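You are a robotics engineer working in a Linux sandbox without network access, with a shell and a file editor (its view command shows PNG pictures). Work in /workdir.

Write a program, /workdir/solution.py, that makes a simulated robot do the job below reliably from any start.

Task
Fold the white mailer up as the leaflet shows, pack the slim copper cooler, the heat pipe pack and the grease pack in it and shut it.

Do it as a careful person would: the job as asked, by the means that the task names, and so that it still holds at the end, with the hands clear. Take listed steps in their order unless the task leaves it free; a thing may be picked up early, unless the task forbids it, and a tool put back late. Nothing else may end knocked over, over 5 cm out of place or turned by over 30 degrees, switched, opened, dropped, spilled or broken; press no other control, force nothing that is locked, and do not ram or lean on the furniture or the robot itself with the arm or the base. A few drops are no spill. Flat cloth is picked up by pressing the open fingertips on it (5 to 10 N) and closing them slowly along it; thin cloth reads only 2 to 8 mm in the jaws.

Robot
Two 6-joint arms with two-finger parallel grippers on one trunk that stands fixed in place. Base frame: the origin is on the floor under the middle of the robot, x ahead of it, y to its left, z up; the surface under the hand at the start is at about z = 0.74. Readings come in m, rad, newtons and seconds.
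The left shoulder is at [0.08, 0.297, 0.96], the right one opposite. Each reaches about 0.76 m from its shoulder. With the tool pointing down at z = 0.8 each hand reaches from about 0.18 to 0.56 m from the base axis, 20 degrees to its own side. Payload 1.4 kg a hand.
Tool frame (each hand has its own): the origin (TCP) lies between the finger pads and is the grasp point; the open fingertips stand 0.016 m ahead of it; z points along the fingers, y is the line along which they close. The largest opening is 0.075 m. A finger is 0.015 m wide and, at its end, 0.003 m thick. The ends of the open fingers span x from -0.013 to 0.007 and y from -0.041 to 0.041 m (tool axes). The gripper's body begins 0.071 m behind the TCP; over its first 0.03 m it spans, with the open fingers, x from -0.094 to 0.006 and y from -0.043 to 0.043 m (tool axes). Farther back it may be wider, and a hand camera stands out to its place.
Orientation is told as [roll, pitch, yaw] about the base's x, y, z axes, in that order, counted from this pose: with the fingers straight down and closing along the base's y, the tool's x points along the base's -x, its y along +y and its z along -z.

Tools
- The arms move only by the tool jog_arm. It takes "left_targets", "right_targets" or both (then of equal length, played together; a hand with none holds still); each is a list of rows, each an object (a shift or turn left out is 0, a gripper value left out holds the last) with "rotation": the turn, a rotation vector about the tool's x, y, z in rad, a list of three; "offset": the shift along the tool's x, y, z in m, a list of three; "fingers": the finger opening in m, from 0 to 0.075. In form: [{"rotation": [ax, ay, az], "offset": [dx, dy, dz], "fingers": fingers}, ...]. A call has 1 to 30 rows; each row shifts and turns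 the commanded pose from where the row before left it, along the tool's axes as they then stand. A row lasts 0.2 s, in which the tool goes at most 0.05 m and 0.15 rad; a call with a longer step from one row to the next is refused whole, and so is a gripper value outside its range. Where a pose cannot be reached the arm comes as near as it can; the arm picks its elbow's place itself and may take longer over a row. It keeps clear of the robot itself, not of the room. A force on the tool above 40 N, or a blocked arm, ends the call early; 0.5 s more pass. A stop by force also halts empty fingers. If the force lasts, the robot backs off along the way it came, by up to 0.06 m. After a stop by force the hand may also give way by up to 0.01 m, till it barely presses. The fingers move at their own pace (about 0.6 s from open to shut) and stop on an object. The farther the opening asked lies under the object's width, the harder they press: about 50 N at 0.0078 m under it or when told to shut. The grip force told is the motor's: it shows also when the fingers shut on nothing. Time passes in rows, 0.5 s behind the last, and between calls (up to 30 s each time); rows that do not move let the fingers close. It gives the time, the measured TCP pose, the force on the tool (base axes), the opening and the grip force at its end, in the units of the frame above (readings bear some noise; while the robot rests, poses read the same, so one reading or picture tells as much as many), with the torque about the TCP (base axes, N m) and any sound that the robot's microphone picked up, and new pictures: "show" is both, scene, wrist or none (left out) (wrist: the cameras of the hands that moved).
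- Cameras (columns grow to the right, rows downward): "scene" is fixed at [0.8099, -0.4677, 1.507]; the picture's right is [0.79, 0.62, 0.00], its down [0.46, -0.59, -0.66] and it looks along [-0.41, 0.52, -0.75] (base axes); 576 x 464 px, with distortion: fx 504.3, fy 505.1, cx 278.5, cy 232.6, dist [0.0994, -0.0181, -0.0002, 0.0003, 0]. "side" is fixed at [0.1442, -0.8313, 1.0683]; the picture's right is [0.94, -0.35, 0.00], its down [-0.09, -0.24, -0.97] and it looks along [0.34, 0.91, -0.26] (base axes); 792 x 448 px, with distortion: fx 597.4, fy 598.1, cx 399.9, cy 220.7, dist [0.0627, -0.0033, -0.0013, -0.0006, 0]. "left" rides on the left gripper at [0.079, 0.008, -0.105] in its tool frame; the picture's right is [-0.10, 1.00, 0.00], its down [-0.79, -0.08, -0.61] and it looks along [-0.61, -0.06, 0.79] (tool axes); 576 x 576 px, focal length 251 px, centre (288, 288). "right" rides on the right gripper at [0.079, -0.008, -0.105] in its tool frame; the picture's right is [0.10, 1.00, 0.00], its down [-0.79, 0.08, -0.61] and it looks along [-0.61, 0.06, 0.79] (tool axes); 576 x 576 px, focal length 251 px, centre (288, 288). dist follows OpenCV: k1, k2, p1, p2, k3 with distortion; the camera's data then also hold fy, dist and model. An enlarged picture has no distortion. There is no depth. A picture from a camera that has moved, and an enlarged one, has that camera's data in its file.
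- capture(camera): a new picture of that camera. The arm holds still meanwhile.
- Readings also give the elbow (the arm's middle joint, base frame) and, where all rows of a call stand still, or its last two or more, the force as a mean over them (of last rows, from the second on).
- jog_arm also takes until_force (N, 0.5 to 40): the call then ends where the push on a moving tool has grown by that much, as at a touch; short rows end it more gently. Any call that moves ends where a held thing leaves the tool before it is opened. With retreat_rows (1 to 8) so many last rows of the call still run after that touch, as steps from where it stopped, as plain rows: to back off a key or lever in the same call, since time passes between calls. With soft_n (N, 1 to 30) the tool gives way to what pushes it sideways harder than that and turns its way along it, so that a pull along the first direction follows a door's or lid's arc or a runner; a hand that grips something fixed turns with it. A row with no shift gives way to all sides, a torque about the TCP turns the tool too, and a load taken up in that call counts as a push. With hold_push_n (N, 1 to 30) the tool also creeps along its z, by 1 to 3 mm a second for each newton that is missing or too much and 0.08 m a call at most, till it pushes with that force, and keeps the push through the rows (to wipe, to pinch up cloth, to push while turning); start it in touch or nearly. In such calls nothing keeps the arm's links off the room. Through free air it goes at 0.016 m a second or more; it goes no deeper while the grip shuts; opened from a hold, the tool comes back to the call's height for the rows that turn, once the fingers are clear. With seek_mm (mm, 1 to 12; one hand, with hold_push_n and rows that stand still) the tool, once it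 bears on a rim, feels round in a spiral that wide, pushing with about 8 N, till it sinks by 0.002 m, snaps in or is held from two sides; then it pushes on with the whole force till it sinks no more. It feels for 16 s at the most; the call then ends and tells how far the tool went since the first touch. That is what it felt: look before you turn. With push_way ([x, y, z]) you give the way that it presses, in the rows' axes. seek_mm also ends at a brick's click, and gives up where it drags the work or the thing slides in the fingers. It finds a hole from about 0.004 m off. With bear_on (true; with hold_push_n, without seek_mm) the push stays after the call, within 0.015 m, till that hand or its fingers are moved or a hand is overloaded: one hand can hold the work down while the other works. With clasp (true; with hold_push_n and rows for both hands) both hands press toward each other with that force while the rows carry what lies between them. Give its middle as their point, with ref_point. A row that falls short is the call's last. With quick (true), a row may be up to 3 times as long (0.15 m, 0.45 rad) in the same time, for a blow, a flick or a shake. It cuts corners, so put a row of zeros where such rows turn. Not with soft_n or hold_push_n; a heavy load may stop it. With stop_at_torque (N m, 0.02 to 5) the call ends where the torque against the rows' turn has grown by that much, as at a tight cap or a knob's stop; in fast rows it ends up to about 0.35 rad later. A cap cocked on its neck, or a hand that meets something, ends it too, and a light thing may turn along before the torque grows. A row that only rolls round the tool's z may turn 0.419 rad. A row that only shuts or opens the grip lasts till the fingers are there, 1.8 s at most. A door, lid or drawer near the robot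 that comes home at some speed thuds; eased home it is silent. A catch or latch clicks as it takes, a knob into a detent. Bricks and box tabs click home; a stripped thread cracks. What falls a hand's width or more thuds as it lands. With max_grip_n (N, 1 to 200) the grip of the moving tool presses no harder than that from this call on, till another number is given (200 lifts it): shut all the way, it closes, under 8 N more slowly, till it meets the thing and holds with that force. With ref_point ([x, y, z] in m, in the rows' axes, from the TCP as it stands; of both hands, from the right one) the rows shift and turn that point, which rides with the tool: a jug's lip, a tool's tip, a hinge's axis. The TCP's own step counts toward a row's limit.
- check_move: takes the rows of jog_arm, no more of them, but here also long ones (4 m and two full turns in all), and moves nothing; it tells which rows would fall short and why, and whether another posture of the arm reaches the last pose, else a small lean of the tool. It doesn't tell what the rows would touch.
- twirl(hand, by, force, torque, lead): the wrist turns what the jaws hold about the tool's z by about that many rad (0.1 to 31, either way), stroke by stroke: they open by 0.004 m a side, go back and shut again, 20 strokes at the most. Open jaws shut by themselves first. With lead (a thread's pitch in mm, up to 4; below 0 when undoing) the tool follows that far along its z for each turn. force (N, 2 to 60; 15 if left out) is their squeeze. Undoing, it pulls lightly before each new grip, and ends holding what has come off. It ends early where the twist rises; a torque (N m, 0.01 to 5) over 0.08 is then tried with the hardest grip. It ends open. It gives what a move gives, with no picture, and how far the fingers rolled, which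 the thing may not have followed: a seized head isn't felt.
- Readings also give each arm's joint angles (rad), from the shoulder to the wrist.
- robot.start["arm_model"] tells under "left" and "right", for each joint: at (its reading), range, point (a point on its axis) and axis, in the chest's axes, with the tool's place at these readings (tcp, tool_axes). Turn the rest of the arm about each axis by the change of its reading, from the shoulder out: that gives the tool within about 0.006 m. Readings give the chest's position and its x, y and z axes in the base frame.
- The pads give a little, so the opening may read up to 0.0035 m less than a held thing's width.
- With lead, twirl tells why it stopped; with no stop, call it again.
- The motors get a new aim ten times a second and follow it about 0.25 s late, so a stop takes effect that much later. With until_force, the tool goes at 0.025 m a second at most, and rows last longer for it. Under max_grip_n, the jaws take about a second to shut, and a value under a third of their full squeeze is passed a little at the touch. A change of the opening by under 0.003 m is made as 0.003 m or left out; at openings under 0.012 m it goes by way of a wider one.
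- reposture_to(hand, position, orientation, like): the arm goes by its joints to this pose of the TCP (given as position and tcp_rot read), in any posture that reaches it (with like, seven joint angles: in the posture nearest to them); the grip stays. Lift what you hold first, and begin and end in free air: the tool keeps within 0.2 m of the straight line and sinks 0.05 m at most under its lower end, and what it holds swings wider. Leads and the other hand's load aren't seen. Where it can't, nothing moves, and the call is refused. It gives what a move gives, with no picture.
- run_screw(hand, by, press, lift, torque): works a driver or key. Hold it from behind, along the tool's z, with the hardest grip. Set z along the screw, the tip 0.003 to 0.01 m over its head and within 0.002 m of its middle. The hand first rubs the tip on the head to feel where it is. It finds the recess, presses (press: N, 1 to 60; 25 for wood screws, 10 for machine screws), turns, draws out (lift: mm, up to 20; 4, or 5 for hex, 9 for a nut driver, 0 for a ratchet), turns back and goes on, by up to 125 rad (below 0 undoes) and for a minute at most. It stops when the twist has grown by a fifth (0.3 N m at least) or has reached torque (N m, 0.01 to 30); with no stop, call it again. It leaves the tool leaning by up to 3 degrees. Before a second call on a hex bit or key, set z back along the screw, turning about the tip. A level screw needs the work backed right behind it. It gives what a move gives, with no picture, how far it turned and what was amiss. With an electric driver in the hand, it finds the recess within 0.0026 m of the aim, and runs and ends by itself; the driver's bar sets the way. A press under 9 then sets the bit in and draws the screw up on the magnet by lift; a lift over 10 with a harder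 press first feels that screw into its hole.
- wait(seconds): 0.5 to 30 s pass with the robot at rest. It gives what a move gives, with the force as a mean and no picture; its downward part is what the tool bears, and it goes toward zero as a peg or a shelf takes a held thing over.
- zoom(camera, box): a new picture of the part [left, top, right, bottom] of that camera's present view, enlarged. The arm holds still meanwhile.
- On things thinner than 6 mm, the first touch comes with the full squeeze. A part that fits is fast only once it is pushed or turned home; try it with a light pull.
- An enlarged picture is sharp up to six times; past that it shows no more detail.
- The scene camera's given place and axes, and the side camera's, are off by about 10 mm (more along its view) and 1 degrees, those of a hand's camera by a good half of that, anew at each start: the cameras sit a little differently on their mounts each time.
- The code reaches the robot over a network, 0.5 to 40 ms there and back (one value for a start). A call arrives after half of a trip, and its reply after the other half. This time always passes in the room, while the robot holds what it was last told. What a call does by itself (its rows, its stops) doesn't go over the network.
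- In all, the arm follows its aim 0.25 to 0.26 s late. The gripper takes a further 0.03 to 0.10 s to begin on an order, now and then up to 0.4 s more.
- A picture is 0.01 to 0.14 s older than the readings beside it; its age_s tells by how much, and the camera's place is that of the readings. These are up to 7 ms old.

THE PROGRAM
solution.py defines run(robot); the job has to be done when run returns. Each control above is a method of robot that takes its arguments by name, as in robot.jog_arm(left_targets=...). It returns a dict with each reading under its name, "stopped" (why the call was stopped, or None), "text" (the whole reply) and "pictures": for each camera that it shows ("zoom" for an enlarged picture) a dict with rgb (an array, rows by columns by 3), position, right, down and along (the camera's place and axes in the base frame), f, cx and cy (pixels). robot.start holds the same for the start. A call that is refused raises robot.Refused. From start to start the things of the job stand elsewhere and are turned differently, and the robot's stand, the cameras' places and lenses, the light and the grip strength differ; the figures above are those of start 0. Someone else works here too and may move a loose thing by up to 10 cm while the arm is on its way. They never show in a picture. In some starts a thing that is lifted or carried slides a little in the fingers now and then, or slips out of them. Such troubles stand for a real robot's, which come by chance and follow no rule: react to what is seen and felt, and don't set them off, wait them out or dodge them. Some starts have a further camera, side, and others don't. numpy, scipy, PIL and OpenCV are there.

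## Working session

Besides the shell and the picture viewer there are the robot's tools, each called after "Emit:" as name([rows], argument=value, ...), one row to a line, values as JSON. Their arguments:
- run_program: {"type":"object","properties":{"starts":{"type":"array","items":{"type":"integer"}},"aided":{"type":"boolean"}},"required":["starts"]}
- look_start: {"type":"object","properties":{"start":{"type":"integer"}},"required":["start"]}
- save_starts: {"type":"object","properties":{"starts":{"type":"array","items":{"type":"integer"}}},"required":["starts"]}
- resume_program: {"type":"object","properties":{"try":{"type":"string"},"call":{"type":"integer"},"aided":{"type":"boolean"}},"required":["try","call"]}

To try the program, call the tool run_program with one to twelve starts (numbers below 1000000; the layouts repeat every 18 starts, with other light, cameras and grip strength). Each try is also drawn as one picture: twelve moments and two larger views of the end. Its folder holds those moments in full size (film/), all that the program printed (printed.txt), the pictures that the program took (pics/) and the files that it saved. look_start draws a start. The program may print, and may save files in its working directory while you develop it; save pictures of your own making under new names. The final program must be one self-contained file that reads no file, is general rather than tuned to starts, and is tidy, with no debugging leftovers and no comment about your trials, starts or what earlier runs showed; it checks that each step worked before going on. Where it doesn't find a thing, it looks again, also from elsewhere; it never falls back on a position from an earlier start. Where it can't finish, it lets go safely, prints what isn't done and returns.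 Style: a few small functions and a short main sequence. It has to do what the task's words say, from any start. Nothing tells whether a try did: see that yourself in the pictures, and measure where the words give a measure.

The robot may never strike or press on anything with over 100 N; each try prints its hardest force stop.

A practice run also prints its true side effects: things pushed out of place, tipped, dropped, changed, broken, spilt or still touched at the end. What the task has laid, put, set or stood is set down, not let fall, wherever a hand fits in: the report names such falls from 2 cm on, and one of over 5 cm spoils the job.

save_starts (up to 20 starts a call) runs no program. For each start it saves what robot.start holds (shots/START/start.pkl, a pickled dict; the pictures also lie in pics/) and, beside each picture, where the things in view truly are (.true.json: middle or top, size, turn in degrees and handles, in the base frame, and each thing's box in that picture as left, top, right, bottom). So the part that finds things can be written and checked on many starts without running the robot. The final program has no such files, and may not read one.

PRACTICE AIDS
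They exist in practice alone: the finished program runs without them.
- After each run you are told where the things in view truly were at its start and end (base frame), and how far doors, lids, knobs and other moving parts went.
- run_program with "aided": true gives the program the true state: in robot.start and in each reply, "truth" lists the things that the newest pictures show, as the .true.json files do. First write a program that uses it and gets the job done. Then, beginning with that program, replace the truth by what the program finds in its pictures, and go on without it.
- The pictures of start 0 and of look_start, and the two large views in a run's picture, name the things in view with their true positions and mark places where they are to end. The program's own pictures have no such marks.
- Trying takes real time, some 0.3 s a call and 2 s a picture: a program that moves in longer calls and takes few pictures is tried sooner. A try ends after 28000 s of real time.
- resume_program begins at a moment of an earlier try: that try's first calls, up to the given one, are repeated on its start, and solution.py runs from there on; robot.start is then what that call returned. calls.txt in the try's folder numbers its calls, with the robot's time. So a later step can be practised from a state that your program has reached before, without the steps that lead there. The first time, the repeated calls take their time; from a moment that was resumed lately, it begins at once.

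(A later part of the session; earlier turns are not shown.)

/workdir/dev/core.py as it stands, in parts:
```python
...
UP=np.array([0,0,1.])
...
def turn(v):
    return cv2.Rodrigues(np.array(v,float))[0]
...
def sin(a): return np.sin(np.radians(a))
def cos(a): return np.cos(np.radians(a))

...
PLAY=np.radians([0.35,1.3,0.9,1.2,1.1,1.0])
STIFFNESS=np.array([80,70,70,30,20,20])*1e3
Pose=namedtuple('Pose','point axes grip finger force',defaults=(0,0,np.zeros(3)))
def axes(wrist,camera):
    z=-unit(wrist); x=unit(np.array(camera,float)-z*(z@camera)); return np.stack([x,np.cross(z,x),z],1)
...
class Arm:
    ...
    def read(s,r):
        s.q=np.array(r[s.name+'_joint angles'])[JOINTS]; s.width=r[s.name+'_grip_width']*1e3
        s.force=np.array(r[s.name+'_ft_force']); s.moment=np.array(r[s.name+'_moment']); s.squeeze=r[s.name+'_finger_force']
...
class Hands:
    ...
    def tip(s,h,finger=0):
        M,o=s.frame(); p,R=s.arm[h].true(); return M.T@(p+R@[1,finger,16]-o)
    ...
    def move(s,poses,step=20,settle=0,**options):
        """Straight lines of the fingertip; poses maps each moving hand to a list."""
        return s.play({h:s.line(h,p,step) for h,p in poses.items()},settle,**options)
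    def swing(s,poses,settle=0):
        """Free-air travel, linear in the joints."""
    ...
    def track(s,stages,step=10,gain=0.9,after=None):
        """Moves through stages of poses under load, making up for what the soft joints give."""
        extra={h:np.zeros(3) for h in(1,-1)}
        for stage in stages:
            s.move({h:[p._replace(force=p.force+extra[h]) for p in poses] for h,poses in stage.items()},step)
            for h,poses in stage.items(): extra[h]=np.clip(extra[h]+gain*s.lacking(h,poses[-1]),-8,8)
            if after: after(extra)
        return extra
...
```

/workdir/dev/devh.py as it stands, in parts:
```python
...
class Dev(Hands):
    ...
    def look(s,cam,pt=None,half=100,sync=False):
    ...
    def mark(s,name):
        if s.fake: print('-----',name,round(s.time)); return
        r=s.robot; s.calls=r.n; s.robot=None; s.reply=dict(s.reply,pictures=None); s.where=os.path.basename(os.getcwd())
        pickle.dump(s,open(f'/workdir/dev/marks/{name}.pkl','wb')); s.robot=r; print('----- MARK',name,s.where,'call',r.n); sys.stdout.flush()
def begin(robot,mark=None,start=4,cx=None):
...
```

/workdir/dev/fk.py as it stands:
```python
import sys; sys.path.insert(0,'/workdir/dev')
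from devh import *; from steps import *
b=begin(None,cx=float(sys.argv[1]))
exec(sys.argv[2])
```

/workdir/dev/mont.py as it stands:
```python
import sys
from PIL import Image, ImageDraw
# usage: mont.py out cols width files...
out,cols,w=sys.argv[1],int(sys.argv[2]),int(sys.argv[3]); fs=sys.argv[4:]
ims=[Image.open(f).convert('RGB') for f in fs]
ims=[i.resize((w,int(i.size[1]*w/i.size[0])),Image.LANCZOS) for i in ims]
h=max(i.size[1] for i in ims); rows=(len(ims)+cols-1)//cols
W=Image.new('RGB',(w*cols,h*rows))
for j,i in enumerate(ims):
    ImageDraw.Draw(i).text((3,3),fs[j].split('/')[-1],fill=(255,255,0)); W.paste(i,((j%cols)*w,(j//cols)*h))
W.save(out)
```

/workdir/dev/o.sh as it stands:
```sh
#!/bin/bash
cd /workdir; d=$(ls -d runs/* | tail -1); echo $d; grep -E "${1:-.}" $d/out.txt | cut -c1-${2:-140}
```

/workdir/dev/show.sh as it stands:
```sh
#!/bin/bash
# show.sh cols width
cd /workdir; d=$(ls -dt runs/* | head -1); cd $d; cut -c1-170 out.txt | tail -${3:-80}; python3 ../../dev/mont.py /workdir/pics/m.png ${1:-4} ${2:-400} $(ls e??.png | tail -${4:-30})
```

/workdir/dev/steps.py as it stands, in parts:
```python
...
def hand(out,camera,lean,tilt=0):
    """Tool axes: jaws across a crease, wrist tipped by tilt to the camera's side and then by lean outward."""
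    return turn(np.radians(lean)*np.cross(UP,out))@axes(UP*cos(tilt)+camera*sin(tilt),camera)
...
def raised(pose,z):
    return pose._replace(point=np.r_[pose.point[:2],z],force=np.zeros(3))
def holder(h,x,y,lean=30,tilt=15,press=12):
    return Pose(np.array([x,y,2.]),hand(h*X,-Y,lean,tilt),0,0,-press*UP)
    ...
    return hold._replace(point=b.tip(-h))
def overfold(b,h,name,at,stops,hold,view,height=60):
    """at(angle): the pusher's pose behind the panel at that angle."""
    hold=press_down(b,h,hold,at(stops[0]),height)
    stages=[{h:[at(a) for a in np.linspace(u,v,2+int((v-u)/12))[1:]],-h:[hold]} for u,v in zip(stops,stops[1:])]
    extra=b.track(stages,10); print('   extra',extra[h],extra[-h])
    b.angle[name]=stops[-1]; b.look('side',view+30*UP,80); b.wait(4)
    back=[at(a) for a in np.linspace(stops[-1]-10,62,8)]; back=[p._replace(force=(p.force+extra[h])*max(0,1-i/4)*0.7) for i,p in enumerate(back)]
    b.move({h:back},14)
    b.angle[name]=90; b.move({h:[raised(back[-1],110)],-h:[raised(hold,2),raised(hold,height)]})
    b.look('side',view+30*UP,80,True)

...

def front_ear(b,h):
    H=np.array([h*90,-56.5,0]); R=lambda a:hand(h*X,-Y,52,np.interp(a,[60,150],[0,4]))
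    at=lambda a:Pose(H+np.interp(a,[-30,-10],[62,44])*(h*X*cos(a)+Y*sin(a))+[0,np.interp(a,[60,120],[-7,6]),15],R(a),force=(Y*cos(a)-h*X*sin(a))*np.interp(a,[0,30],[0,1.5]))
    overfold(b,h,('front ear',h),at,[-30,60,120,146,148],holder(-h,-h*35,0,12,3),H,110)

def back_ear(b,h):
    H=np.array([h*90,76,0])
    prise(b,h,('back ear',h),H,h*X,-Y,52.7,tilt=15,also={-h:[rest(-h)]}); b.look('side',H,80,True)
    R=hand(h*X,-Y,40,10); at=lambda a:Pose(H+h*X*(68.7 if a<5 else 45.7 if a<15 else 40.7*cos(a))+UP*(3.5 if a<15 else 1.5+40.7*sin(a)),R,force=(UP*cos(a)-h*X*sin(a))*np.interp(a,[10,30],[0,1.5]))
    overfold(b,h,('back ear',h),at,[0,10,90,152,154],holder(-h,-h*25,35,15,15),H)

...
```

Emit:
resume_program(try="041_start4", call=186, aided=true)

```text
start 4: the program crashed; ended at 200 s after 26 calls; force stops 0; side effects: none; picture: runs/043_start4/film.png
truly, at the start (base frame, m): white mailer middle [0.359, 0.013, 0.741], turned -90.0 degrees; slim copper cooler middle [0.464, 0.322, 0.748], turned 128.0 degrees; white mailer inside top [0.363, 0.013, 0.743], turned -90.0 degrees; heat pipe pack middle [0.448, -0.297, 0.748], turned -32.0 degrees; grease pack middle [0.633, 0.233, 0.748], turned -173.0 degrees; white mailer right outer wall middle [0.358, -0.115, 0.741], turned to -0.0 degrees (shut 90.0, open 0.0); white mailer right front ear middle [0.269, -0.101, 0.741], turned to -0.0 degrees (shut 90.0, open 0.0); white mailer right wall top middle [0.358, -0.152, 0.741], turned to 0.0 degrees (shut 90.0, open 0.0); white mailer right inner wall middle [0.358, -0.189, 0.741], turned to 0.0 degrees (shut 90.0, open 0.0); white mailer right back ear middle [0.448, -0.103, 0.741], turned to 0.0 degrees (shut 90.0, open 0.0); white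 mailer front wall middle [0.269, 0.014, 0.741], turned to 0.0 degrees (shut 90.0, open 0.0); white mailer back wall middle [0.45, 0.012, 0.741], turned to -0.0 degrees (shut 90.0, open 0.0); white mailer right lid wing middle [0.538, -0.096, 0.741], turned to 0.0 degrees (shut 90.0, open 0.0); white mailer left front ear middle [0.271, 0.129, 0.741], turned to -0.0 degrees (shut 90.0, open 0.0); white mailer lid middle [0.539, 0.011, 0.741], turned to -0.0 degrees (shut 90.0, open 0.0); white mailer left outer wall middle [0.361, 0.14, 0.741], turned to -0.0 degrees (shut 90.0, open 0.0)
truly, at the end (base frame, m): white mailer middle [0.362, 0.013, 0.742], turned -88.0 degrees; slim copper cooler middle [0.464, 0.322, 0.748], turned 128.0 degrees; white mailer inside top [0.366, 0.013, 0.743], turned -88.0 degrees; heat pipe pack middle [0.448, -0.297, 0.748], turned -32.0 degrees; grease pack middle [0.633, 0.233, 0.748], turned -173.0 degrees; white mailer left front ear middle [0.292, 0.126, 0.772], turned to -0.7 degrees (shut 90.0, open 0.0); white mailer right front ear middle [0.321, -0.088, 0.78], turned to 68.4 degrees (shut 90.0, open 0.0); white mailer front wall middle [0.295, 0.011, 0.773], turned to 71.4 degrees (shut 90.0, open 0.0); white mailer right back ear middle [0.454, -0.074, 0.767], turned to 91.7 degrees (shut 90.0, open 0.0); white mailer left wall top middle [0.357, 0.178, 0.742], turned to -0.8 degrees (shut 90.0, open 0.0); white mailer left outer wall middle [0.358, 0.14, 0.742], turned to 0.1 degrees (shut 90.0, open 0.0); white mailer left inner wall middle [0.356, 0.214, 0.747], turned to 9.7 degrees (shut 90.0, open 0.0); white mailer right outer wall middle [0.366, -0.115, 0.742], turned to 0.1 degrees (shut 90.0, open 0.0); white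 mailer back wall middle [0.453, 0.016, 0.742], turned to -0.0 degrees (shut 90.0, open 0.0); white mailer right wall top middle [0.368, -0.152, 0.742], turned to -1.0 degrees (shut 90.0, open 0.0); white mailer left back ear middle [0.449, 0.105, 0.767], turned to 91.4 degrees (shut 90.0, open 0.0)
truly, parts that move: white mailer right outer wall turns from 90 (shut) to 0 (open) degrees: -0 at the start, -0 to 0.1 on the way, 0.1 at the end; white mailer right front ear turns from 90 (shut) to 0 (open) degrees: -0 at the start, -0.7 to 146.9 on the way, 68.4 at the end; white mailer right wall top turns from 90 (shut) to 0 (open) degrees: 0 at the start, -1 to 0 on the way, -1 at the end; white mailer right inner wall turns from 90 (shut) to 0 (open) degrees: 0 at the start, 0 to 8.3 on the way, 8.3 at the end; white mailer right back ear turns from 90 (shut) to 0 (open) degrees: 0 at the start, 0 to 91.7 on the way, 91.7 at the end; white mailer front wall turns from 90 (shut) to 0 (open) degrees: 0 at the start, 0 to 85.2 on the way, 71.4 at the end; white mailer back wall turns from 90 (shut) to 0 (open) degrees: -0 at the start, -0 to -0 on the way, -0 at the end; white mailer right lid wing turns from 90 (shut) to 0 (open) degrees: 0 at the start, 0 to 0 on the way, 0 at the end
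Traceback (most recent call last):
  File "solution.py", line 5, in run
    front_ear(b,1); b.mark('fe1'); front_ear(b,-1); b.mark('fe2')
                                   ~~~~~~~~~^^^^^^
  File "/workdir/dev/steps.py", line 68, in front_ear
    overfold(b,h,('front ear',h),at,[-30,60,120,146,148],holder(-h,-h*35,0,12,3),H,110)
    ~~~~~~~~^^^^^^^^^^^^^^^^^^^^^^^^^^^^^^^^^^^^^^^^^^^^^^^^^^^^^^^^^^^^^^^^^^^^^^^^^^^
  File "/workdir/dev/steps.py", line 44, in overfold
    hold=press_down(b,h,hold,at(stops[0]),height)
  File "/workdir/dev/steps.py", line 39, in press_down
    b.move({h:[raised(start,start.point[2]+8)],-h:[raised(hold,8)]},settle=1)
    ~~~~~~^^^^^^^^^^^^^^^^^^^^^^^^^^^^^^^^^^^^^^^^^^^^^^^^^^^^^^^^^^^^^^^^^^^
  File "/workdir/dev/devh.py", line 43, in move
    r=Hands.move(s,poses,*a,**k); s.report(poses); return r
  File "/workdir/dev/core.py", line 157, in move
    return s.play({h:s.line(h,p,step) for h,p in poses.items()},settle,**options)
           ~~~~~~^^^^^^^^^^^^^^^^^^^^^^^^^^^^^^^^^^^^^^^^^^^^^^^^^^^^^^^^^^^^^^^^
  File "/workdir/dev/devh.py", line 69, in play
    if not s.fake: return Hands.play(s,paths,settle,**o)
                          ~~~~~~~~~~^^^^^^^^^^^^^^^^^^^^
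  File "/workdir/dev/core.py", line 136, in play
    done=s.send({h:s.arm[h].rows(path+path[-1:]*(n-len(path))) for h,path in paths.items()},**options)
  File "/workdir/dev/core.py", line 128, in send
    if 'every row' not in text: raise Trouble(text[:200])
                                ^^^^^^^^^^^^^^^^^^^^^^^^^
core.Trouble: left hand would fall short: row 3, 4, 5 (row 3: the arm would meet the robot's body; short by 0.008 m and 0.0 rad; no clear posture reaches the last pose from here; it does with the tool turned by [-0
```

```bash
cd /workdir; dev/o.sh "extra|>>|MARK|STOP|UNR"
```

```text
runs/043_start4
   extra [0.1 0.8 0.9] [ 0.1 -0.1  0. ]
  >> e01 F=79 fe+=147 | ([0.362, 0.013, 0.741], -88.0, 0)
  >> e02 F=71 fe+=68 | ([0.362, 0.013, 0.742], -88.0, 0)
----- MARK fe1 043_start4 call 209
```

```bash
cd /workdir; sed -n 5,21p runs/043_start4/out.txt | cut -c1-110; dev/show.sh 2 600 0 6
```

```text
R [144. -94.  15.] e [ 0.7 -2.1 -0.6] F [-0. -2.  4.] w 0.0/43 t 182
L [-35.   0.   2.] e [-0.6 -4.4 -1.7] F [ 1.  4. 19.] w 0.0/44 t 182
R [112. -25.  15.] e [ 1.3  1.  -0.1] F [ 3. -6.  4.] w 0.0/43 t 184
L [-36.  -4.   0.] e [0.2 0.6 1.2] F [ 1.  5. 12.] w 0.0/44 t 184
R [ 68. -12.  15.] e [ 0.3 -4.1 -2.2] F [ 2.  4. -0.] w 0.0/44 t 186
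L [-36.  -4.   0.] e [-0.5  0.1  0.7] F [-1.  4. 12.] w 0.0/44 t 186
R [ 54. -26.  15.] e [-0.6 -2.9 -2.1] F [-0.  6. -6.] w 0.0/44 t 187
L [-36.  -4.   0.] e [-0.2 -0.1  0.8] F [-0.  4. 13.] w 0.0/45 t 187
R [ 53. -27.  15.] e [-0.4 -1.  -1. ] F [ 0.  6. -5.] w 0.0/44 t 188
L [-36.  -4.   0.] e [-0.2 -0.1  0.8] F [-1.  2. 12.] w 0.0/45 t 188
   extra [0.1 0.8 0.9] [ 0.1 -0.1  0. ]
  >> e01 F=79 fe+=147 | ([0.362, 0.013, 0.741], -88.0, 0)
R [111. -24.  15.] e [2.6 9.  1.9] F [ 0.  6. -4.] w 0.0/44 t 195
R [111. -24. 110.] e [2.2 1.7 0.8] F [ 1.  0. -4.] w 0.0/44 t 198
L [-36.  -4. 110.] e [-1.1 -3.1 -2.2] F [-0.  0. -4.] w 0.0/45 t 198
  >> e02 F=71 fe+=68 | ([0.362, 0.013, 0.742], -88.0, 0)
----- MARK fe1 043_start4 call 209
```

View /workdir/pics/m.png

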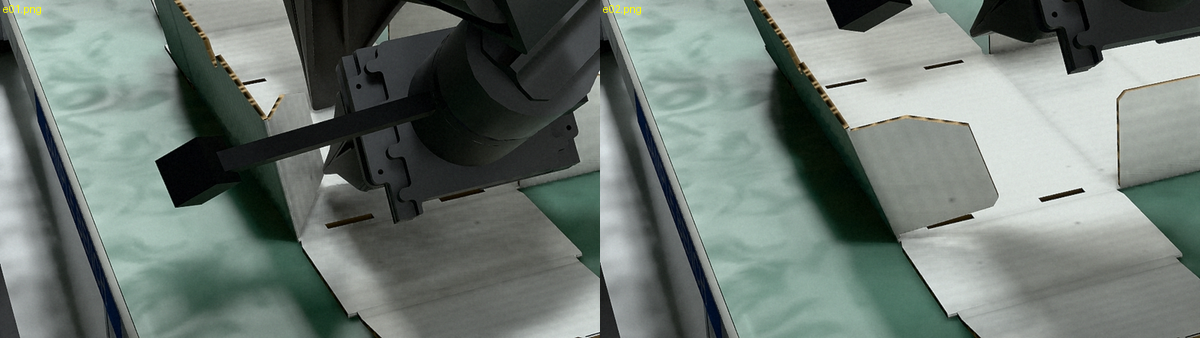

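```bash
cd /workdir; python3 - <<'E'
s=open('dev/steps.py').read()
i=s.index("def front_ear"); j=s.index("def back_ear")
s=s[:i]+'''def front_ear(b,h):
    H=np.array([h*90,-56.5,0]); R=lambda a:hand(h*X,-Y,52,np.interp(a,[0,150],[-8,4]))
    def at(a):
        x,y=np.interp(a,[-30,-10,30,60,90,120,150],[[152,-76],[132,-78],[127,-44],[109,-28],[90,-22],[70,-19],[52,-27]][:],) if 0 else [np.interp(a,[-30,-10,30,60,90,120,150],v) for v in([152,132,127,109,90,70,52],[-76,-78,-44,-28,-22,-20,-28])]
        return Pose(np.array([h*x,y,15]),R(a),force=(Y*cos(a)-h*X*sin(a))*np.interp(a,[0,30],[0,1.2]))
    overfold(b,h,('front ear',h),at,[-30,60,120,148,150],holder(-h,-h*35,0,12,3),H,110,at(90)._replace(point=np.array([h*118,-22,15])))

'''.replace("np.interp(a,[-30,-10,30,60,90,120,150],[[152,-76],[132,-78],[127,-44],[109,-28],[90,-22],[70,-19],[52,-27]][:],) if 0 else ","")+s[j:]
s=s.replace("hold,view,height=60):","hold,view,height=60,away=None):").replace("np.linspace(stops[-1]-10,62,8)];","np.linspace(stops[-1]-10,95,5)]+[away or at(62)];")
open('dev/steps.py','w').write(s)
E
python3 dev/fk.py 357 "
b.angle['back ear',1]=b.angle['back ear',-1]=92; b.angle['front']=82; b.angle['inner',1]=b.angle['inner',-1]=10
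front_ear(b,1)" | grep :
```

```text
(no output)
```

Emit:
resume_program(try="041_start4", call=186, aided=true)

```text
start 4: the program ran to its end; ended at 220 s after 46 calls; force stops 0; side effects: none; picture: runs/044_start4/film.png
truly, at the start (base frame, m): white mailer middle [0.359, 0.013, 0.741], turned -90.0 degrees; slim copper cooler middle [0.464, 0.322, 0.748], turned 128.0 degrees; white mailer inside top [0.363, 0.013, 0.743], turned -90.0 degrees; heat pipe pack middle [0.448, -0.297, 0.748], turned -32.0 degrees; grease pack middle [0.633, 0.233, 0.748], turned -173.0 degrees; white mailer right outer wall middle [0.358, -0.115, 0.741], turned to -0.0 degrees (shut 90.0, open 0.0); white mailer right front ear middle [0.269, -0.101, 0.741], turned to -0.0 degrees (shut 90.0, open 0.0); white mailer right wall top middle [0.358, -0.152, 0.741], turned to 0.0 degrees (shut 90.0, open 0.0); white mailer right inner wall middle [0.358, -0.189, 0.741], turned to 0.0 degrees (shut 90.0, open 0.0); white mailer right back ear middle [0.448, -0.103, 0.741], turned to 0.0 degrees (shut 90.0, open 0.0); white mailer front wall middle [0.269, 0.014, 0.741], turned to 0.0 degrees (shut 90.0, open 0.0); white mailer back wall middle [0.45, 0.012, 0.741], turned to -0.0 degrees (shut 90.0, open 0.0); white mailer right lid wing middle [0.538, -0.096, 0.741], turned to 0.0 degrees (shut 90.0, open 0.0); white mailer left front ear middle [0.271, 0.129, 0.741], turned to -0.0 degrees (shut 90.0, open 0.0); white mailer lid middle [0.539, 0.011, 0.741], turned to -0.0 degrees (shut 90.0, open 0.0); white mailer left outer wall middle [0.361, 0.14, 0.741], turned to -0.0 degrees (shut 90.0, open 0.0)
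truly, at the end (base frame, m): white mailer middle [0.362, 0.013, 0.742], turned -88.0 degrees; slim copper cooler middle [0.464, 0.322, 0.748], turned 128.0 degrees; white mailer inside top [0.366, 0.013, 0.743], turned -88.0 degrees; heat pipe pack middle [0.448, -0.297, 0.748], turned -32.0 degrees; grease pack middle [0.633, 0.233, 0.748], turned -173.0 degrees; white mailer left front ear middle [0.321, 0.103, 0.778], turned to 85.6 degrees (shut 90.0, open 0.0); white mailer right front ear middle [0.327, -0.08, 0.778], turned to 86.1 degrees (shut 90.0, open 0.0); white mailer front wall middle [0.299, 0.011, 0.775], turned to 79.0 degrees (shut 90.0, open 0.0); white mailer left outer wall middle [0.358, 0.14, 0.742], turned to 0.1 degrees (shut 90.0, open 0.0); white mailer left wall top middle [0.356, 0.178, 0.742], turned to -0.8 degrees (shut 90.0, open 0.0); white mailer left inner wall middle [0.355, 0.214, 0.747], turned to 9.7 degrees (shut 90.0, open 0.0); white mailer right back ear middle [0.454, -0.073, 0.767], turned to 91.7 degrees (shut 90.0, open 0.0); white mailer right outer wall middle [0.367, -0.115, 0.742], turned to 0.1 degrees (shut 90.0, open 0.0); white mailer left back ear middle [0.448, 0.105, 0.767], turned to 91.4 degrees (shut 90.0, open 0.0); white mailer back wall middle [0.453, 0.016, 0.742], turned to -0.0 degrees (shut 90.0, open 0.0); white mailer right wall top middle [0.368, -0.152, 0.742], turned to -1.0 degrees (shut 90.0, open 0.0)
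truly, parts that move: white mailer right outer wall turns from 90 (shut) to 0 (open) degrees: -0 at the start, -0 to 0.1 on the way, 0.1 at the end; white mailer right front ear turns from 90 (shut) to 0 (open) degrees: -0 at the start, -0.7 to 148 on the way, 86.1 at the end; white mailer right wall top turns from 90 (shut) to 0 (open) degrees: 0 at the start, -1 to 0 on the way, -1 at the end; white mailer right inner wall turns from 90 (shut) to 0 (open) degrees: 0 at the start, 0 to 8.3 on the way, 8.3 at the end; white mailer right back ear turns from 90 (shut) to 0 (open) degrees: 0 at the start, 0 to 91.7 on the way, 91.7 at the end; white mailer front wall turns from 90 (shut) to 0 (open) degrees: 0 at the start, 0 to 84.5 on the way, 79 at the end; white mailer back wall turns from 90 (shut) to 0 (open) degrees: -0 at the start, -0 to -0 on the way, -0 at the end; white mailer right lid wing turns from 90 (shut) to 0 (open) degrees: 0 at the start, 0 to 0 on the way, 0 at the end
```

```bash
cd /workdir; dev/o.sh "extra|>>|MARK|STOP|UNR"
```

```text
runs/044_start4
   extra [0.2 0.7 1.3] [-0.3 -0.5  0. ]
  >> e01 F=78 fe+=148 | ([0.362, 0.013, 0.741], -88.0, 0)
  >> e02 fe+=86 | ([0.362, 0.013, 0.742], -88.0, 0)
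----- MARK fe1 044_start4 call 209
   extra [0.8 0.9 0.4] [ 0.4 -0.1  0. ]
  >> e03 fe-=147 i-=10 | ([0.362, 0.013, 0.741], -88.0, 0)
  >> e04 fe-=86 | ([0.362, 0.013, 0.742], -88.0, 0)
----- MARK fe2 044_start4 call 232
```

```bash
cd /workdir; cat >> dev/steps.py <<'E'

def back_at(a,tilt,grip=0,lean=8,force=np.zeros(3)):
    R=hand(-X,-Y,lean,tilt); u,n=42,36
    return Pose(np.array([-90-0*n*sin(lean),56.5+u*cos(a)-n*sin(a),1.5+u*sin(a)+n*cos(a)])+8*R[:,2],R,grip,0,force)
def back_wall(b):
    h=-1; tilt=lambda a:np.interp(a,[20,85],[25,42])
    at=lambda a:back_at(a,tilt(a),force=(UP*cos(a+40)-Y*sin(a+40))*np.interp(a,[0,15],[0,3.7]))
    start=at(0)._replace(grip=24); hold=holder(1,-30,5,32,28,18)
    above=start._replace(point=start.point-45*start.axes[:,2])
    b.swing({h:[raised(above,120)],-h:[raised(hold,120)]})
    b.move({h:[above],-h:[raised(hold,8)]},settle=1)
    b.move({h:[start],-h:[raised(hold,0),hold]},8,settle=0); hold=hold._replace(point=b.tip(-h))
    b.move({h:[at(0)]},max_grip_n=12); b.look('side',np.array([0,80,50]),120)
    def after(e): b.look('side',np.array([0,80,50]),120)
    stops=[0,15,35,55,75,90,95]
    for a in stops if b.fake else []:
        b.angle['back']=min(a,91); b.move({h:[at(a)]})
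    extra=b.track([{h:[at(a) for a in np.linspace(u,v,3)[1:]],-h:[hold]} for u,v in zip(stops,stops[1:])],10,after=after); print('   extra',extra[h],extra[-h])
    b.move({h:[at(95)._replace(force=at(95).force+extra[h])]},max_grip_n=200); b.look('side',np.array([0,80,50]),120)
    p=b.tip(h); Q=turn([-np.radians(5),0,0]); H=np.array([0,56.5,1.5])
    keep=Pose(H+Q@(p-H),Q@at(95).axes,0,0,-8*UP); b.angle['back']=87
    b.move({h:[keep]}); b.look('side',np.array([0,80,50]),120)
    b.move({-h:[raised(hold,2),raised(hold,130)]}); b.look('side',np.array([0,80,50]),120,True)
    b.keep=keep
E
cat > dev/pre.txt <<'E'
b.angle['back ear',1]=b.angle['back ear',-1]=92; b.angle['front']=79; b.angle['inner',1]=b.angle['inner',-1]=10; b.angle['front ear',1]=b.angle['front ear',-1]=86
E
python3 dev/fk.py 360 "$(cat dev/pre.txt)
back_wall(b)" | cut -c1-150 | head -16
```

```text
L [-95.  83. 120.] q [27, 20, 107, 24, 95, 29] 
R [-30.   5. 120.] q [45, 16, 121, -2, 91, 55] 
L [-95.  83.  71.] q [27, 25, 112, 14, 95, 29] 
R [-30.   5.   8.] q [45, 36, 126, -27, 91, 55] 
L [-89. 102.  30.] q [26, 33, 109, 8, 95, 28] be-:6(f-1 t20)
R [-30.   5.   2.] q [45, 37, 126, -28, 91, 55] 
L [-89. 102.  30.] q [26, 33, 109, 8, 95, 28] be-:-1(f+1 t0)
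L [-89. 102.  30.] q [26, 33, 109, 8, 95, 28] be-:-1(f+1 t0)
L [-89.  91.  40.] q [27, 31, 111, 9, 95, 29] be-:-1(f+1 t0)
L [-89.  74.  48.] q [29, 25, 119, 3, 98, 31] be-:-1(f+1 t0)
L [-89.  56.  50.] q [32, 20, 129, -6, 102, 33] be-:-1(f+1 t0) ARM:45
L [-89.  38.  45.] q [36, 18, 137, -16, 107, 35] be-:-1(f+1 t0) ARM:38
L [-89.  26.  38.] q [38, 18, 142, -23, 110, 36] be-:-1(f+1 t0) w-:3(f-1 t68) ARM:33
L [-89.  22.  34.] q [39, 18, 143, -24, 110, 36] fe-:3(f+1 t44) be-:-1(f-1 t4) w-:4(f-1 t68) ARM:31
L [-89.  91.  40.] q [27, 31, 111, 9, 95, 29] L:-1(rail) Fl:5(cyl) w-:-1(cyl)
R [-30.   5.   2.] q [45, 37, 126, -28, 91, 55] B:7(f-1 t60) L:-1(f-1 t72)
```

```bash
cd /workdir; sed -i 's/grip=0,lean=8,force/grip=0,lean=0,force/; s/holder(1,-30,5,32,28,18)/holder(1,-12,0,33,30,18)/; s/\[25,42\]/[25,44]/' dev/steps.py
python3 dev/fk.py 360 "$(cat dev/pre.txt)
back_wall(b)" | cut -c1-150 | sed -n '6p;11,14p;26,40p'
cat > solution.py <<'E'
import sys; sys.path.insert(0,'/workdir/dev')
from devh import *; from steps import *
def run(robot):
    b=begin(robot,'fe2')
    back_wall(b); b.mark('bw')
E
```

```text
R [-12.   0.   2.] q [45, 35, 132, -34, 91, 55] 
L [-90.  56.  50.] q [36, 22, 125, -1, 110, 32] be-:-1(f-1 t0)
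L [-90.  38.  45.] q [40, 20, 134, -11, 115, 34] be-:-1(f-1 t0)
L [-90.  26.  38.] q [42, 20, 139, -18, 119, 35] be-:-1(f-1 t0) ARM:41
L [-90.  23.  34.] q [43, 20, 140, -19, 119, 35] fe-:3(f+1 t44) be-:-1(f-1 t0) ARM:40
R [-12.  -0.   2.] q [45, 35, 132, -34, 91, 55] L:4(f+1 t72) ARM:40
   extra [ 0. -0. -0.] [0. 0. 0.]
L [-90.  23.  34.] q [43, 20, 140, -19, 119, 35] fe-:3(f+1 t44) be-:-1(f-1 t0) ARM:40
L [-90.  26.  37.] q [41, 20, 135, -10, 115, 35] L:5(f-1 t68) be-:-1(f-1 t0) w-:5(f+1 t68) ARM:43
R [-12.  -0. 130.] q [44, 11, 126, -4, 91, 55] ARM:31
```

Emit:
resume_program(try="044_start4", call=232, aided=true)

```text
start 4: the program ran to its end; ended at 244 s after 38 calls; force stops 0; side effects: parcel left back ear is still touched; picture: runs/045_start4/film.png
truly, at the start (base frame, m): white mailer middle [0.359, 0.013, 0.741], turned -90.0 degrees; slim copper cooler middle [0.464, 0.322, 0.748], turned 128.0 degrees; white mailer inside top [0.363, 0.013, 0.743], turned -90.0 degrees; heat pipe pack middle [0.448, -0.297, 0.748], turned -32.0 degrees; grease pack middle [0.633, 0.233, 0.748], turned -173.0 degrees; white mailer right outer wall middle [0.358, -0.115, 0.741], turned to -0.0 degrees (shut 90.0, open 0.0); white mailer right front ear middle [0.269, -0.101, 0.741], turned to -0.0 degrees (shut 90.0, open 0.0); white mailer right wall top middle [0.358, -0.152, 0.741], turned to 0.0 degrees (shut 90.0, open 0.0); white mailer right inner wall middle [0.358, -0.189, 0.741], turned to 0.0 degrees (shut 90.0, open 0.0); white mailer right back ear middle [0.448, -0.103, 0.741], turned to 0.0 degrees (shut 90.0, open 0.0); white mailer front wall middle [0.269, 0.014, 0.741], turned to 0.0 degrees (shut 90.0, open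 0.0); white mailer back wall middle [0.45, 0.012, 0.741], turned to -0.0 degrees (shut 90.0, open 0.0); white mailer right lid wing middle [0.538, -0.096, 0.741], turned to 0.0 degrees (shut 90.0, open 0.0); white mailer left front ear middle [0.271, 0.129, 0.741], turned to -0.0 degrees (shut 90.0, open 0.0); white mailer lid middle [0.539, 0.011, 0.741], turned to -0.0 degrees (shut 90.0, open 0.0); white mailer left outer wall middle [0.361, 0.14, 0.741], turned to -0.0 degrees (shut 90.0, open 0.0)
truly, at the end (base frame, m): white mailer middle [0.349, 0.022, 0.742], turned -86.0 degrees; slim copper cooler middle [0.464, 0.322, 0.748], turned 128.0 degrees; white mailer inside top [0.353, 0.022, 0.743], turned -86.0 degrees; heat pipe pack middle [0.448, -0.297, 0.748], turned -32.0 degrees; grease pack middle [0.633, 0.233, 0.748], turned -173.0 degrees; white mailer left back ear middle [0.411, 0.115, 0.781], turned to 91.0 degrees (shut 90.0, open 0.0); white mailer left outer wall middle [0.34, 0.149, 0.742], turned to 0.1 degrees (shut 90.0, open 0.0); white mailer left front ear middle [0.305, 0.111, 0.778], turned to 85.4 degrees (shut 90.0, open 0.0); white mailer back wall middle [0.433, 0.027, 0.761], turned to 35.3 degrees (shut 90.0, open 0.0); white mailer left lid wing middle [0.498, 0.139, 0.812], turned to 0.2 degrees (shut 90.0, open 0.0); white mailer left wall top middle [0.338, 0.186, 0.742], turned to -0.8 degrees (shut 90.0, open 0.0); white mailer front wall middle [0.286, 0.018, 0.775], turned to 79.0 degrees (shut 90.0, open 0.0); white mailer lid middle [0.505, 0.032, 0.812], turned to -0.3 degrees (shut 90.0, open 0.0); white mailer left inner wall middle [0.336, 0.223, 0.747], turned to 9.7 degrees (shut 90.0, open 0.0); white mailer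 right front ear middle [0.316, -0.072, 0.778], turned to 86.0 degrees (shut 90.0, open 0.0); white mailer right back ear middle [0.423, -0.063, 0.781], turned to 91.6 degrees (shut 90.0, open 0.0)
truly, parts that move: white mailer right outer wall turns from 90 (shut) to 0 (open) degrees: -0 at the start, -0 to 0.1 on the way, 0.1 at the end; white mailer right front ear turns from 90 (shut) to 0 (open) degrees: -0 at the start, -0.7 to 148 on the way, 86 at the end; white mailer right wall top turns from 90 (shut) to 0 (open) degrees: 0 at the start, -1 to 0 on the way, -1 at the end; white mailer right inner wall turns from 90 (shut) to 0 (open) degrees: 0 at the start, 0 to 8.3 on the way, 8.3 at the end; white mailer right back ear turns from 90 (shut) to 0 (open) degrees: 0 at the start, 0 to 91.7 on the way, 91.6 at the end; white mailer front wall turns from 90 (shut) to 0 (open) degrees: 0 at the start, 0 to 84.5 on the way, 79 at the end; white mailer back wall turns from 90 (shut) to 0 (open) degrees: -0 at the start, -0 to 45.1 on the way, 35.3 at the end; white mailer right lid wing turns from 90 (shut) to 0 (open) degrees: 0 at the start, 0 to 0 on the way, 0 at the end
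```

```bash
cd /workdir; dev/show.sh 4 400 60 12
```

```text
L [-90.  83. 120.] e [ 1.4 -3.2 -0.9] F [-5. -6. -1.] w 23.9/0 t 223
R [-12.   0. 120.] e [ 3.  -0.3 -2.6] F [-4.  7. -1.] w 0.0/43 t 223
L [-90.  83.  71.] e [-0.6  0.1 -0.1] F [-2. -3.  1.] w 23.9/0 t 226
R [-12.   0.   8.] e [ 3.1 -2.9 -1.8] F [ 4. -4.  4.] w 0.0/44 t 226
L [-90. 102.  30.] e [ 0.1 -1.   0.9] F [-4. -7.  3.] w 23.9/0 t 228
R [-12.   0.   2.] e [ 0.7 -6.1 -3.2] F [ 4. -4. 25.] w 0.0/43 t 228
L [-90. 102.  30.] e [-2.9  0.6  2. ] F [-4. -8.  2.] w 2.3/32 t 230
  >> e01  | ([0.367, 0.018, 0.741], -89.0, 0)
L [-90.  91.  40.] e [-3.1  6.1 -5.1] F [ 2. 12. -8.] w 2.3/32 t 231
R [-11.  -6.  -1.] e [-2.4 -0.6  1.7] F [ 6. -3. 24.] w 0.0/43 t 231
  >> e02 B=1 | ([0.366, 0.019, 0.741], -88.0, 0)
L [-90.  74.  48.] e [-10.3   9.4  -8.7] F [  2.  14. -10.] w 2.3/32 t 233
R [-11.  -6.  -1.] e [-5.2 -5.2  1.3] F [ 6. -4. 24.] w 0.0/43 t 233
  >> e03 B=8 | ([0.362, 0.023, 0.741], -84.0, 0)
L [-90.  56.  50.] e [-14.2   5.9  -3.5] F [-0. 12. -8.] w 3.2/10 t 234
R [-11.  -6.  -1.] e [-5.2 -7.6  0.8] F [ 4. -6. 24.] w 0.0/44 t 234
  >> e04 B=22 be-=94 | ([0.357, 0.025, 0.741], -82.0, 0)
L [-90.  38.  45.] e [-11.1   8.4   6. ] F [-1. 12. -5.] w 3.6/12 t 236
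R [-11.  -6.  -1.] e [-4.9 -6.7  1.5] F [ 3. -8. 22.] w 0.0/43 t 236
  >> e05 B=39 | ([0.357, 0.025, 0.741], -82.0, 0)
L [-90.  26.  38.] e [-10.1  14.   11.6] F [-6.  9.  5.] w 4.0/13 t 237
R [-11.  -6.  -1.] e [-4.3 -6.1  1.4] F [  4. -10.  22.] w 0.0/43 t 237
  >> e06 B=44 be-=95 | ([0.357, 0.025, 0.741], -82.0, 0)
L [-90.  23.  34.] e [-8.  16.9 14.2] F [-9.  9.  9.] w 4.4/15 t 238
R [-11.  -6.  -1.] e [-3.1 -6.   0.7] F [  4. -11.  21.] w 0.0/44 t 238
  >> e07 be-=97 | ([0.357, 0.025, 0.741], -82.0, 0)
   extra [ 8.  -8.   0.9] [4.4 4.6 0. ]
L [-90.  23.  34.] e [-4.6 15.3 14.6] F [-8.  7. 12.] w 2.3/58 t 240
  >> e08 B=45 be-=92 | ([0.354, 0.02, 0.741], -83.0, 0)
L [-95.  42.  50.] e [-7.2  4.1 -3.5] F [-4. -5.  9.] w 2.1/58 t 241
  >> e09 B=36 be-=90 | ([0.354, 0.02, 0.741], -83.0, 0)
R [-11.  -6. 130.] e [-1.7 -2.2  1.3] F [-1. -0. -5.] w 0.0/43 t 244
  >> e10 be-=91 | ([0.349, 0.022, 0.742], -86.0, 0)
----- MARK bw 045_start4 call 270
```

```bash
cd /workdir; sed -i 's/\[80,70,70,30,20,20\]/[80,70,70,23,16.5,20]/' dev/core.py
python3 - <<'E'
s=open('/workdir/dev/steps.py').read()
s=s.replace("tilt=lambda a:np.interp(a,[20,85],[25,44])","tilt=lambda a:np.interp(a,[10,25,80],[22,14,44])")
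s=s.replace("at=lambda a:back_at(a,tilt(a),force","at=lambda a:back_at(a,tilt(a),1.8,force").replace("u,n=42,36","u,n=46,38")
s=s.replace("b.move({h:[at(0)]},max_grip_n=12)","b.move({h:[at(0)]})").replace("at(95)._replace(force=at(95).force+extra[h])]},max_grip_n=200)","at(95)._replace(grip=0,force=at(95).force+extra[h])]})")
s=s.replace("holder(1,-12,0,33,30,18)","holder(1,-12,0,33,30,22)")
open('/workdir/dev/steps.py','w').write(s)
E
python3 dev/fk.py 360 "$(cat dev/pre.txt)
back_wall(b)" | grep UNR
```

```text
(no output)
```

Emit:
resume_program(try="044_start4", call=232, aided=true)

```text
start 4: the program ran to its end; ended at 245 s after 38 calls; force stops 0; side effects: parcel left back ear is still touched; picture: runs/046_start4/film.png
truly, at the start (base frame, m): white mailer middle [0.359, 0.013, 0.741], turned -90.0 degrees; slim copper cooler middle [0.464, 0.322, 0.748], turned 128.0 degrees; white mailer inside top [0.363, 0.013, 0.743], turned -90.0 degrees; heat pipe pack middle [0.448, -0.297, 0.748], turned -32.0 degrees; grease pack middle [0.633, 0.233, 0.748], turned -173.0 degrees; white mailer right outer wall middle [0.358, -0.115, 0.741], turned to -0.0 degrees (shut 90.0, open 0.0); white mailer right front ear middle [0.269, -0.101, 0.741], turned to -0.0 degrees (shut 90.0, open 0.0); white mailer right wall top middle [0.358, -0.152, 0.741], turned to 0.0 degrees (shut 90.0, open 0.0); white mailer right inner wall middle [0.358, -0.189, 0.741], turned to 0.0 degrees (shut 90.0, open 0.0); white mailer right back ear middle [0.448, -0.103, 0.741], turned to 0.0 degrees (shut 90.0, open 0.0); white mailer front wall middle [0.269, 0.014, 0.741], turned to 0.0 degrees (shut 90.0, open 0.0); white mailer back wall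 middle [0.45, 0.012, 0.741], turned to -0.0 degrees (shut 90.0, open 0.0); white mailer right lid wing middle [0.538, -0.096, 0.741], turned to 0.0 degrees (shut 90.0, open 0.0); white mailer left front ear middle [0.271, 0.129, 0.741], turned to -0.0 degrees (shut 90.0, open 0.0); white mailer lid middle [0.539, 0.011, 0.741], turned to -0.0 degrees (shut 90.0, open 0.0); white mailer left outer wall middle [0.361, 0.14, 0.741], turned to -0.0 degrees (shut 90.0, open 0.0)
truly, at the end (base frame, m): white mailer middle [0.34, 0.03, 0.742], turned -86.0 degrees; slim copper cooler middle [0.464, 0.322, 0.748], turned 128.0 degrees; white mailer inside top [0.344, 0.03, 0.743], turned -86.0 degrees; heat pipe pack middle [0.448, -0.297, 0.748], turned -32.0 degrees; grease pack middle [0.633, 0.233, 0.748], turned -173.0 degrees; white mailer left back ear middle [0.412, 0.125, 0.777], turned to 89.8 degrees (shut 90.0, open 0.0); white mailer left lid wing middle [0.503, 0.148, 0.786], turned to 0.2 degrees (shut 90.0, open 0.0); white mailer left outer wall middle [0.332, 0.157, 0.742], turned to 0.1 degrees (shut 90.0, open 0.0); white mailer back wall middle [0.428, 0.036, 0.754], turned to 21.6 degrees (shut 90.0, open 0.0); white mailer left front ear middle [0.296, 0.119, 0.778], turned to 85.3 degrees (shut 90.0, open 0.0); white mailer left wall top middle [0.329, 0.194, 0.742], turned to -0.8 degrees (shut 90.0, open 0.0); white mailer front wall middle [0.277, 0.026, 0.775], turned to 79.0 degrees (shut 90.0, open 0.0); white mailer lid middle [0.511, 0.041, 0.786], turned to -0.4 degrees (shut 90.0, open 0.0); white mailer right front ear middle [0.308, -0.064, 0.778], turned to 86.0 degrees (shut 90.0, open 0.0); white mailer left inner wall middle [0.327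, 0.231, 0.747], turned to 9.7 degrees (shut 90.0, open 0.0); white mailer right back ear middle [0.424, -0.054, 0.777], turned to 91.7 degrees (shut 90.0, open 0.0)
truly, parts that move: white mailer right outer wall turns from 90 (shut) to 0 (open) degrees: -0 at the start, -0 to 0.1 on the way, 0.1 at the end; white mailer right front ear turns from 90 (shut) to 0 (open) degrees: -0 at the start, -0 to 86.1 on the way, 86 at the end; white mailer right wall top turns from 90 (shut) to 0 (open) degrees: 0 at the start, -1 to 0 on the way, -1 at the end; white mailer right inner wall turns from 90 (shut) to 0 (open) degrees: 0 at the start, 0 to 0 on the way, 0 at the end; white mailer right back ear turns from 90 (shut) to 0 (open) degrees: 0 at the start, 0 to 91.7 on the way, 91.7 at the end; white mailer front wall turns from 90 (shut) to 0 (open) degrees: 0 at the start, 0 to 79 on the way, 79 at the end; white mailer back wall turns from 90 (shut) to 0 (open) degrees: -0 at the start, -0 to 32.2 on the way, 21.6 at the end; white mailer right lid wing turns from 90 (shut) to 0 (open) degrees: 0 at the start, 0 to 0 on the way, 0 at the end
```

```bash
cd /workdir; dev/show.sh 4 400 32 12
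```

```text
L [-90.  89.  74.] e [-1.7 -1.2 -1.1] F [4. 5. 0.] w 23.9/0 t 226
R [-12.   0.   8.] e [ 3.7 -1.8 -2.3] F [ 3. -5.  4.] w 0.0/44 t 226
L [-90. 105.  32.] e [ 0.4 -2.3  0.6] F [-4. -8.  3.] w 23.9/0 t 228
R [-12.   0.   2.] e [  3.1 -10.5  -8.7] F [ 3. -4. 28.] w 0.0/43 t 228
L [-90. 105.  32.] e [-3.4 -0.8  1.4] F [-5. -9.  2.] w 2.1/58 t 229
  >> e01  | ([0.367, 0.018, 0.741], -88.0, 0)
L [-90.  94.  43.] e [-1.2  7.3 -6.9] F [ -4.   2. -12.] w 2.1/58 t 231
R [ -9. -11.  -7.] e [-2.4 -1.3  0.8] F [ 6. -4. 29.] w 0.0/43 t 231
  >> e02  | ([0.367, 0.018, 0.742], -88.0, 0)
L [-90.  75.  51.] e [ -8.9  13.7 -12.8] F [  2.  16. -11.] w 2.1/58 t 232
R [ -9. -11.  -7.] e [-4.1 -6.2  0. ] F [ 5. -3. 27.] w 0.0/43 t 232
  >> e03 B=3 | ([0.362, 0.022, 0.741], -85.0, 0)
L [-90.  56.  54.] e [-16.1  13.   -8.5] F [  1.  16. -14.] w 2.3/58 t 234
R [ -9. -11.  -7.] e [-6.8 -8.8  1.5] F [ 4. -6. 27.] w 0.0/44 t 234
  >> e04 B=15 | ([0.356, 0.025, 0.742], -81.0, 0)
L [-90.  37.  50.] e [-19.3  13.8   0.6] F [ -1.  18. -14.] w 2.3/58 t 236
R [ -9. -11.  -7.] e [ -7.4 -11.9   1.4] F [ 3. -8. 28.] w 0.0/43 t 236
  >> e05 B=27 | ([0.352, 0.026, 0.741], -79.0, 0)
L [-90.  24.  42.] e [-17.4  21.5   9.2] F [-7. 15. -4.] w 2.3/58 t 237
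R [ -9. -11.  -7.] e [ -7.3 -10.7   3. ] F [  6. -11.  27.] w 0.0/43 t 237
  >> e06 B=32 | ([0.352, 0.026, 0.741], -79.0, 0)
L [-90.  20.  38.] e [-16.2  25.5  12.5] F [-9. 16. -3.] w 2.3/58 t 238
R [ -9. -11.  -7.] e [-6.9 -8.7  4.9] F [  4. -13.  26.] w 0.0/44 t 238
  >> e07  | ([0.352, 0.026, 0.741], -79.0, 0)
   extra [ 8.  -8.   7.5] [6.  6.4 0. ]
L [-90.  20.  38.] e [-16.4  25.3  12.5] F [-11.  15.  -4.] w 2.3/58 t 240
  >> e08  | ([0.352, 0.026, 0.741], -79.0, 0)
L [-106.   50.   52.] e [-7.9  5.9 -6.2] F [-4. -3.  6.] w 2.3/58 t 241
  >> e09 B=23 be-=88 | ([0.353, 0.026, 0.741], -80.0, 0)
R [ -9. -11. 130.] e [-1.4 -3.6  1.4] F [-0. -1. -5.] w 0.0/44 t 245
  >> e10 B=22 be-=90 | ([0.34, 0.03, 0.742], -86.0, 0)
----- MARK bw 046_start4 call 270
```

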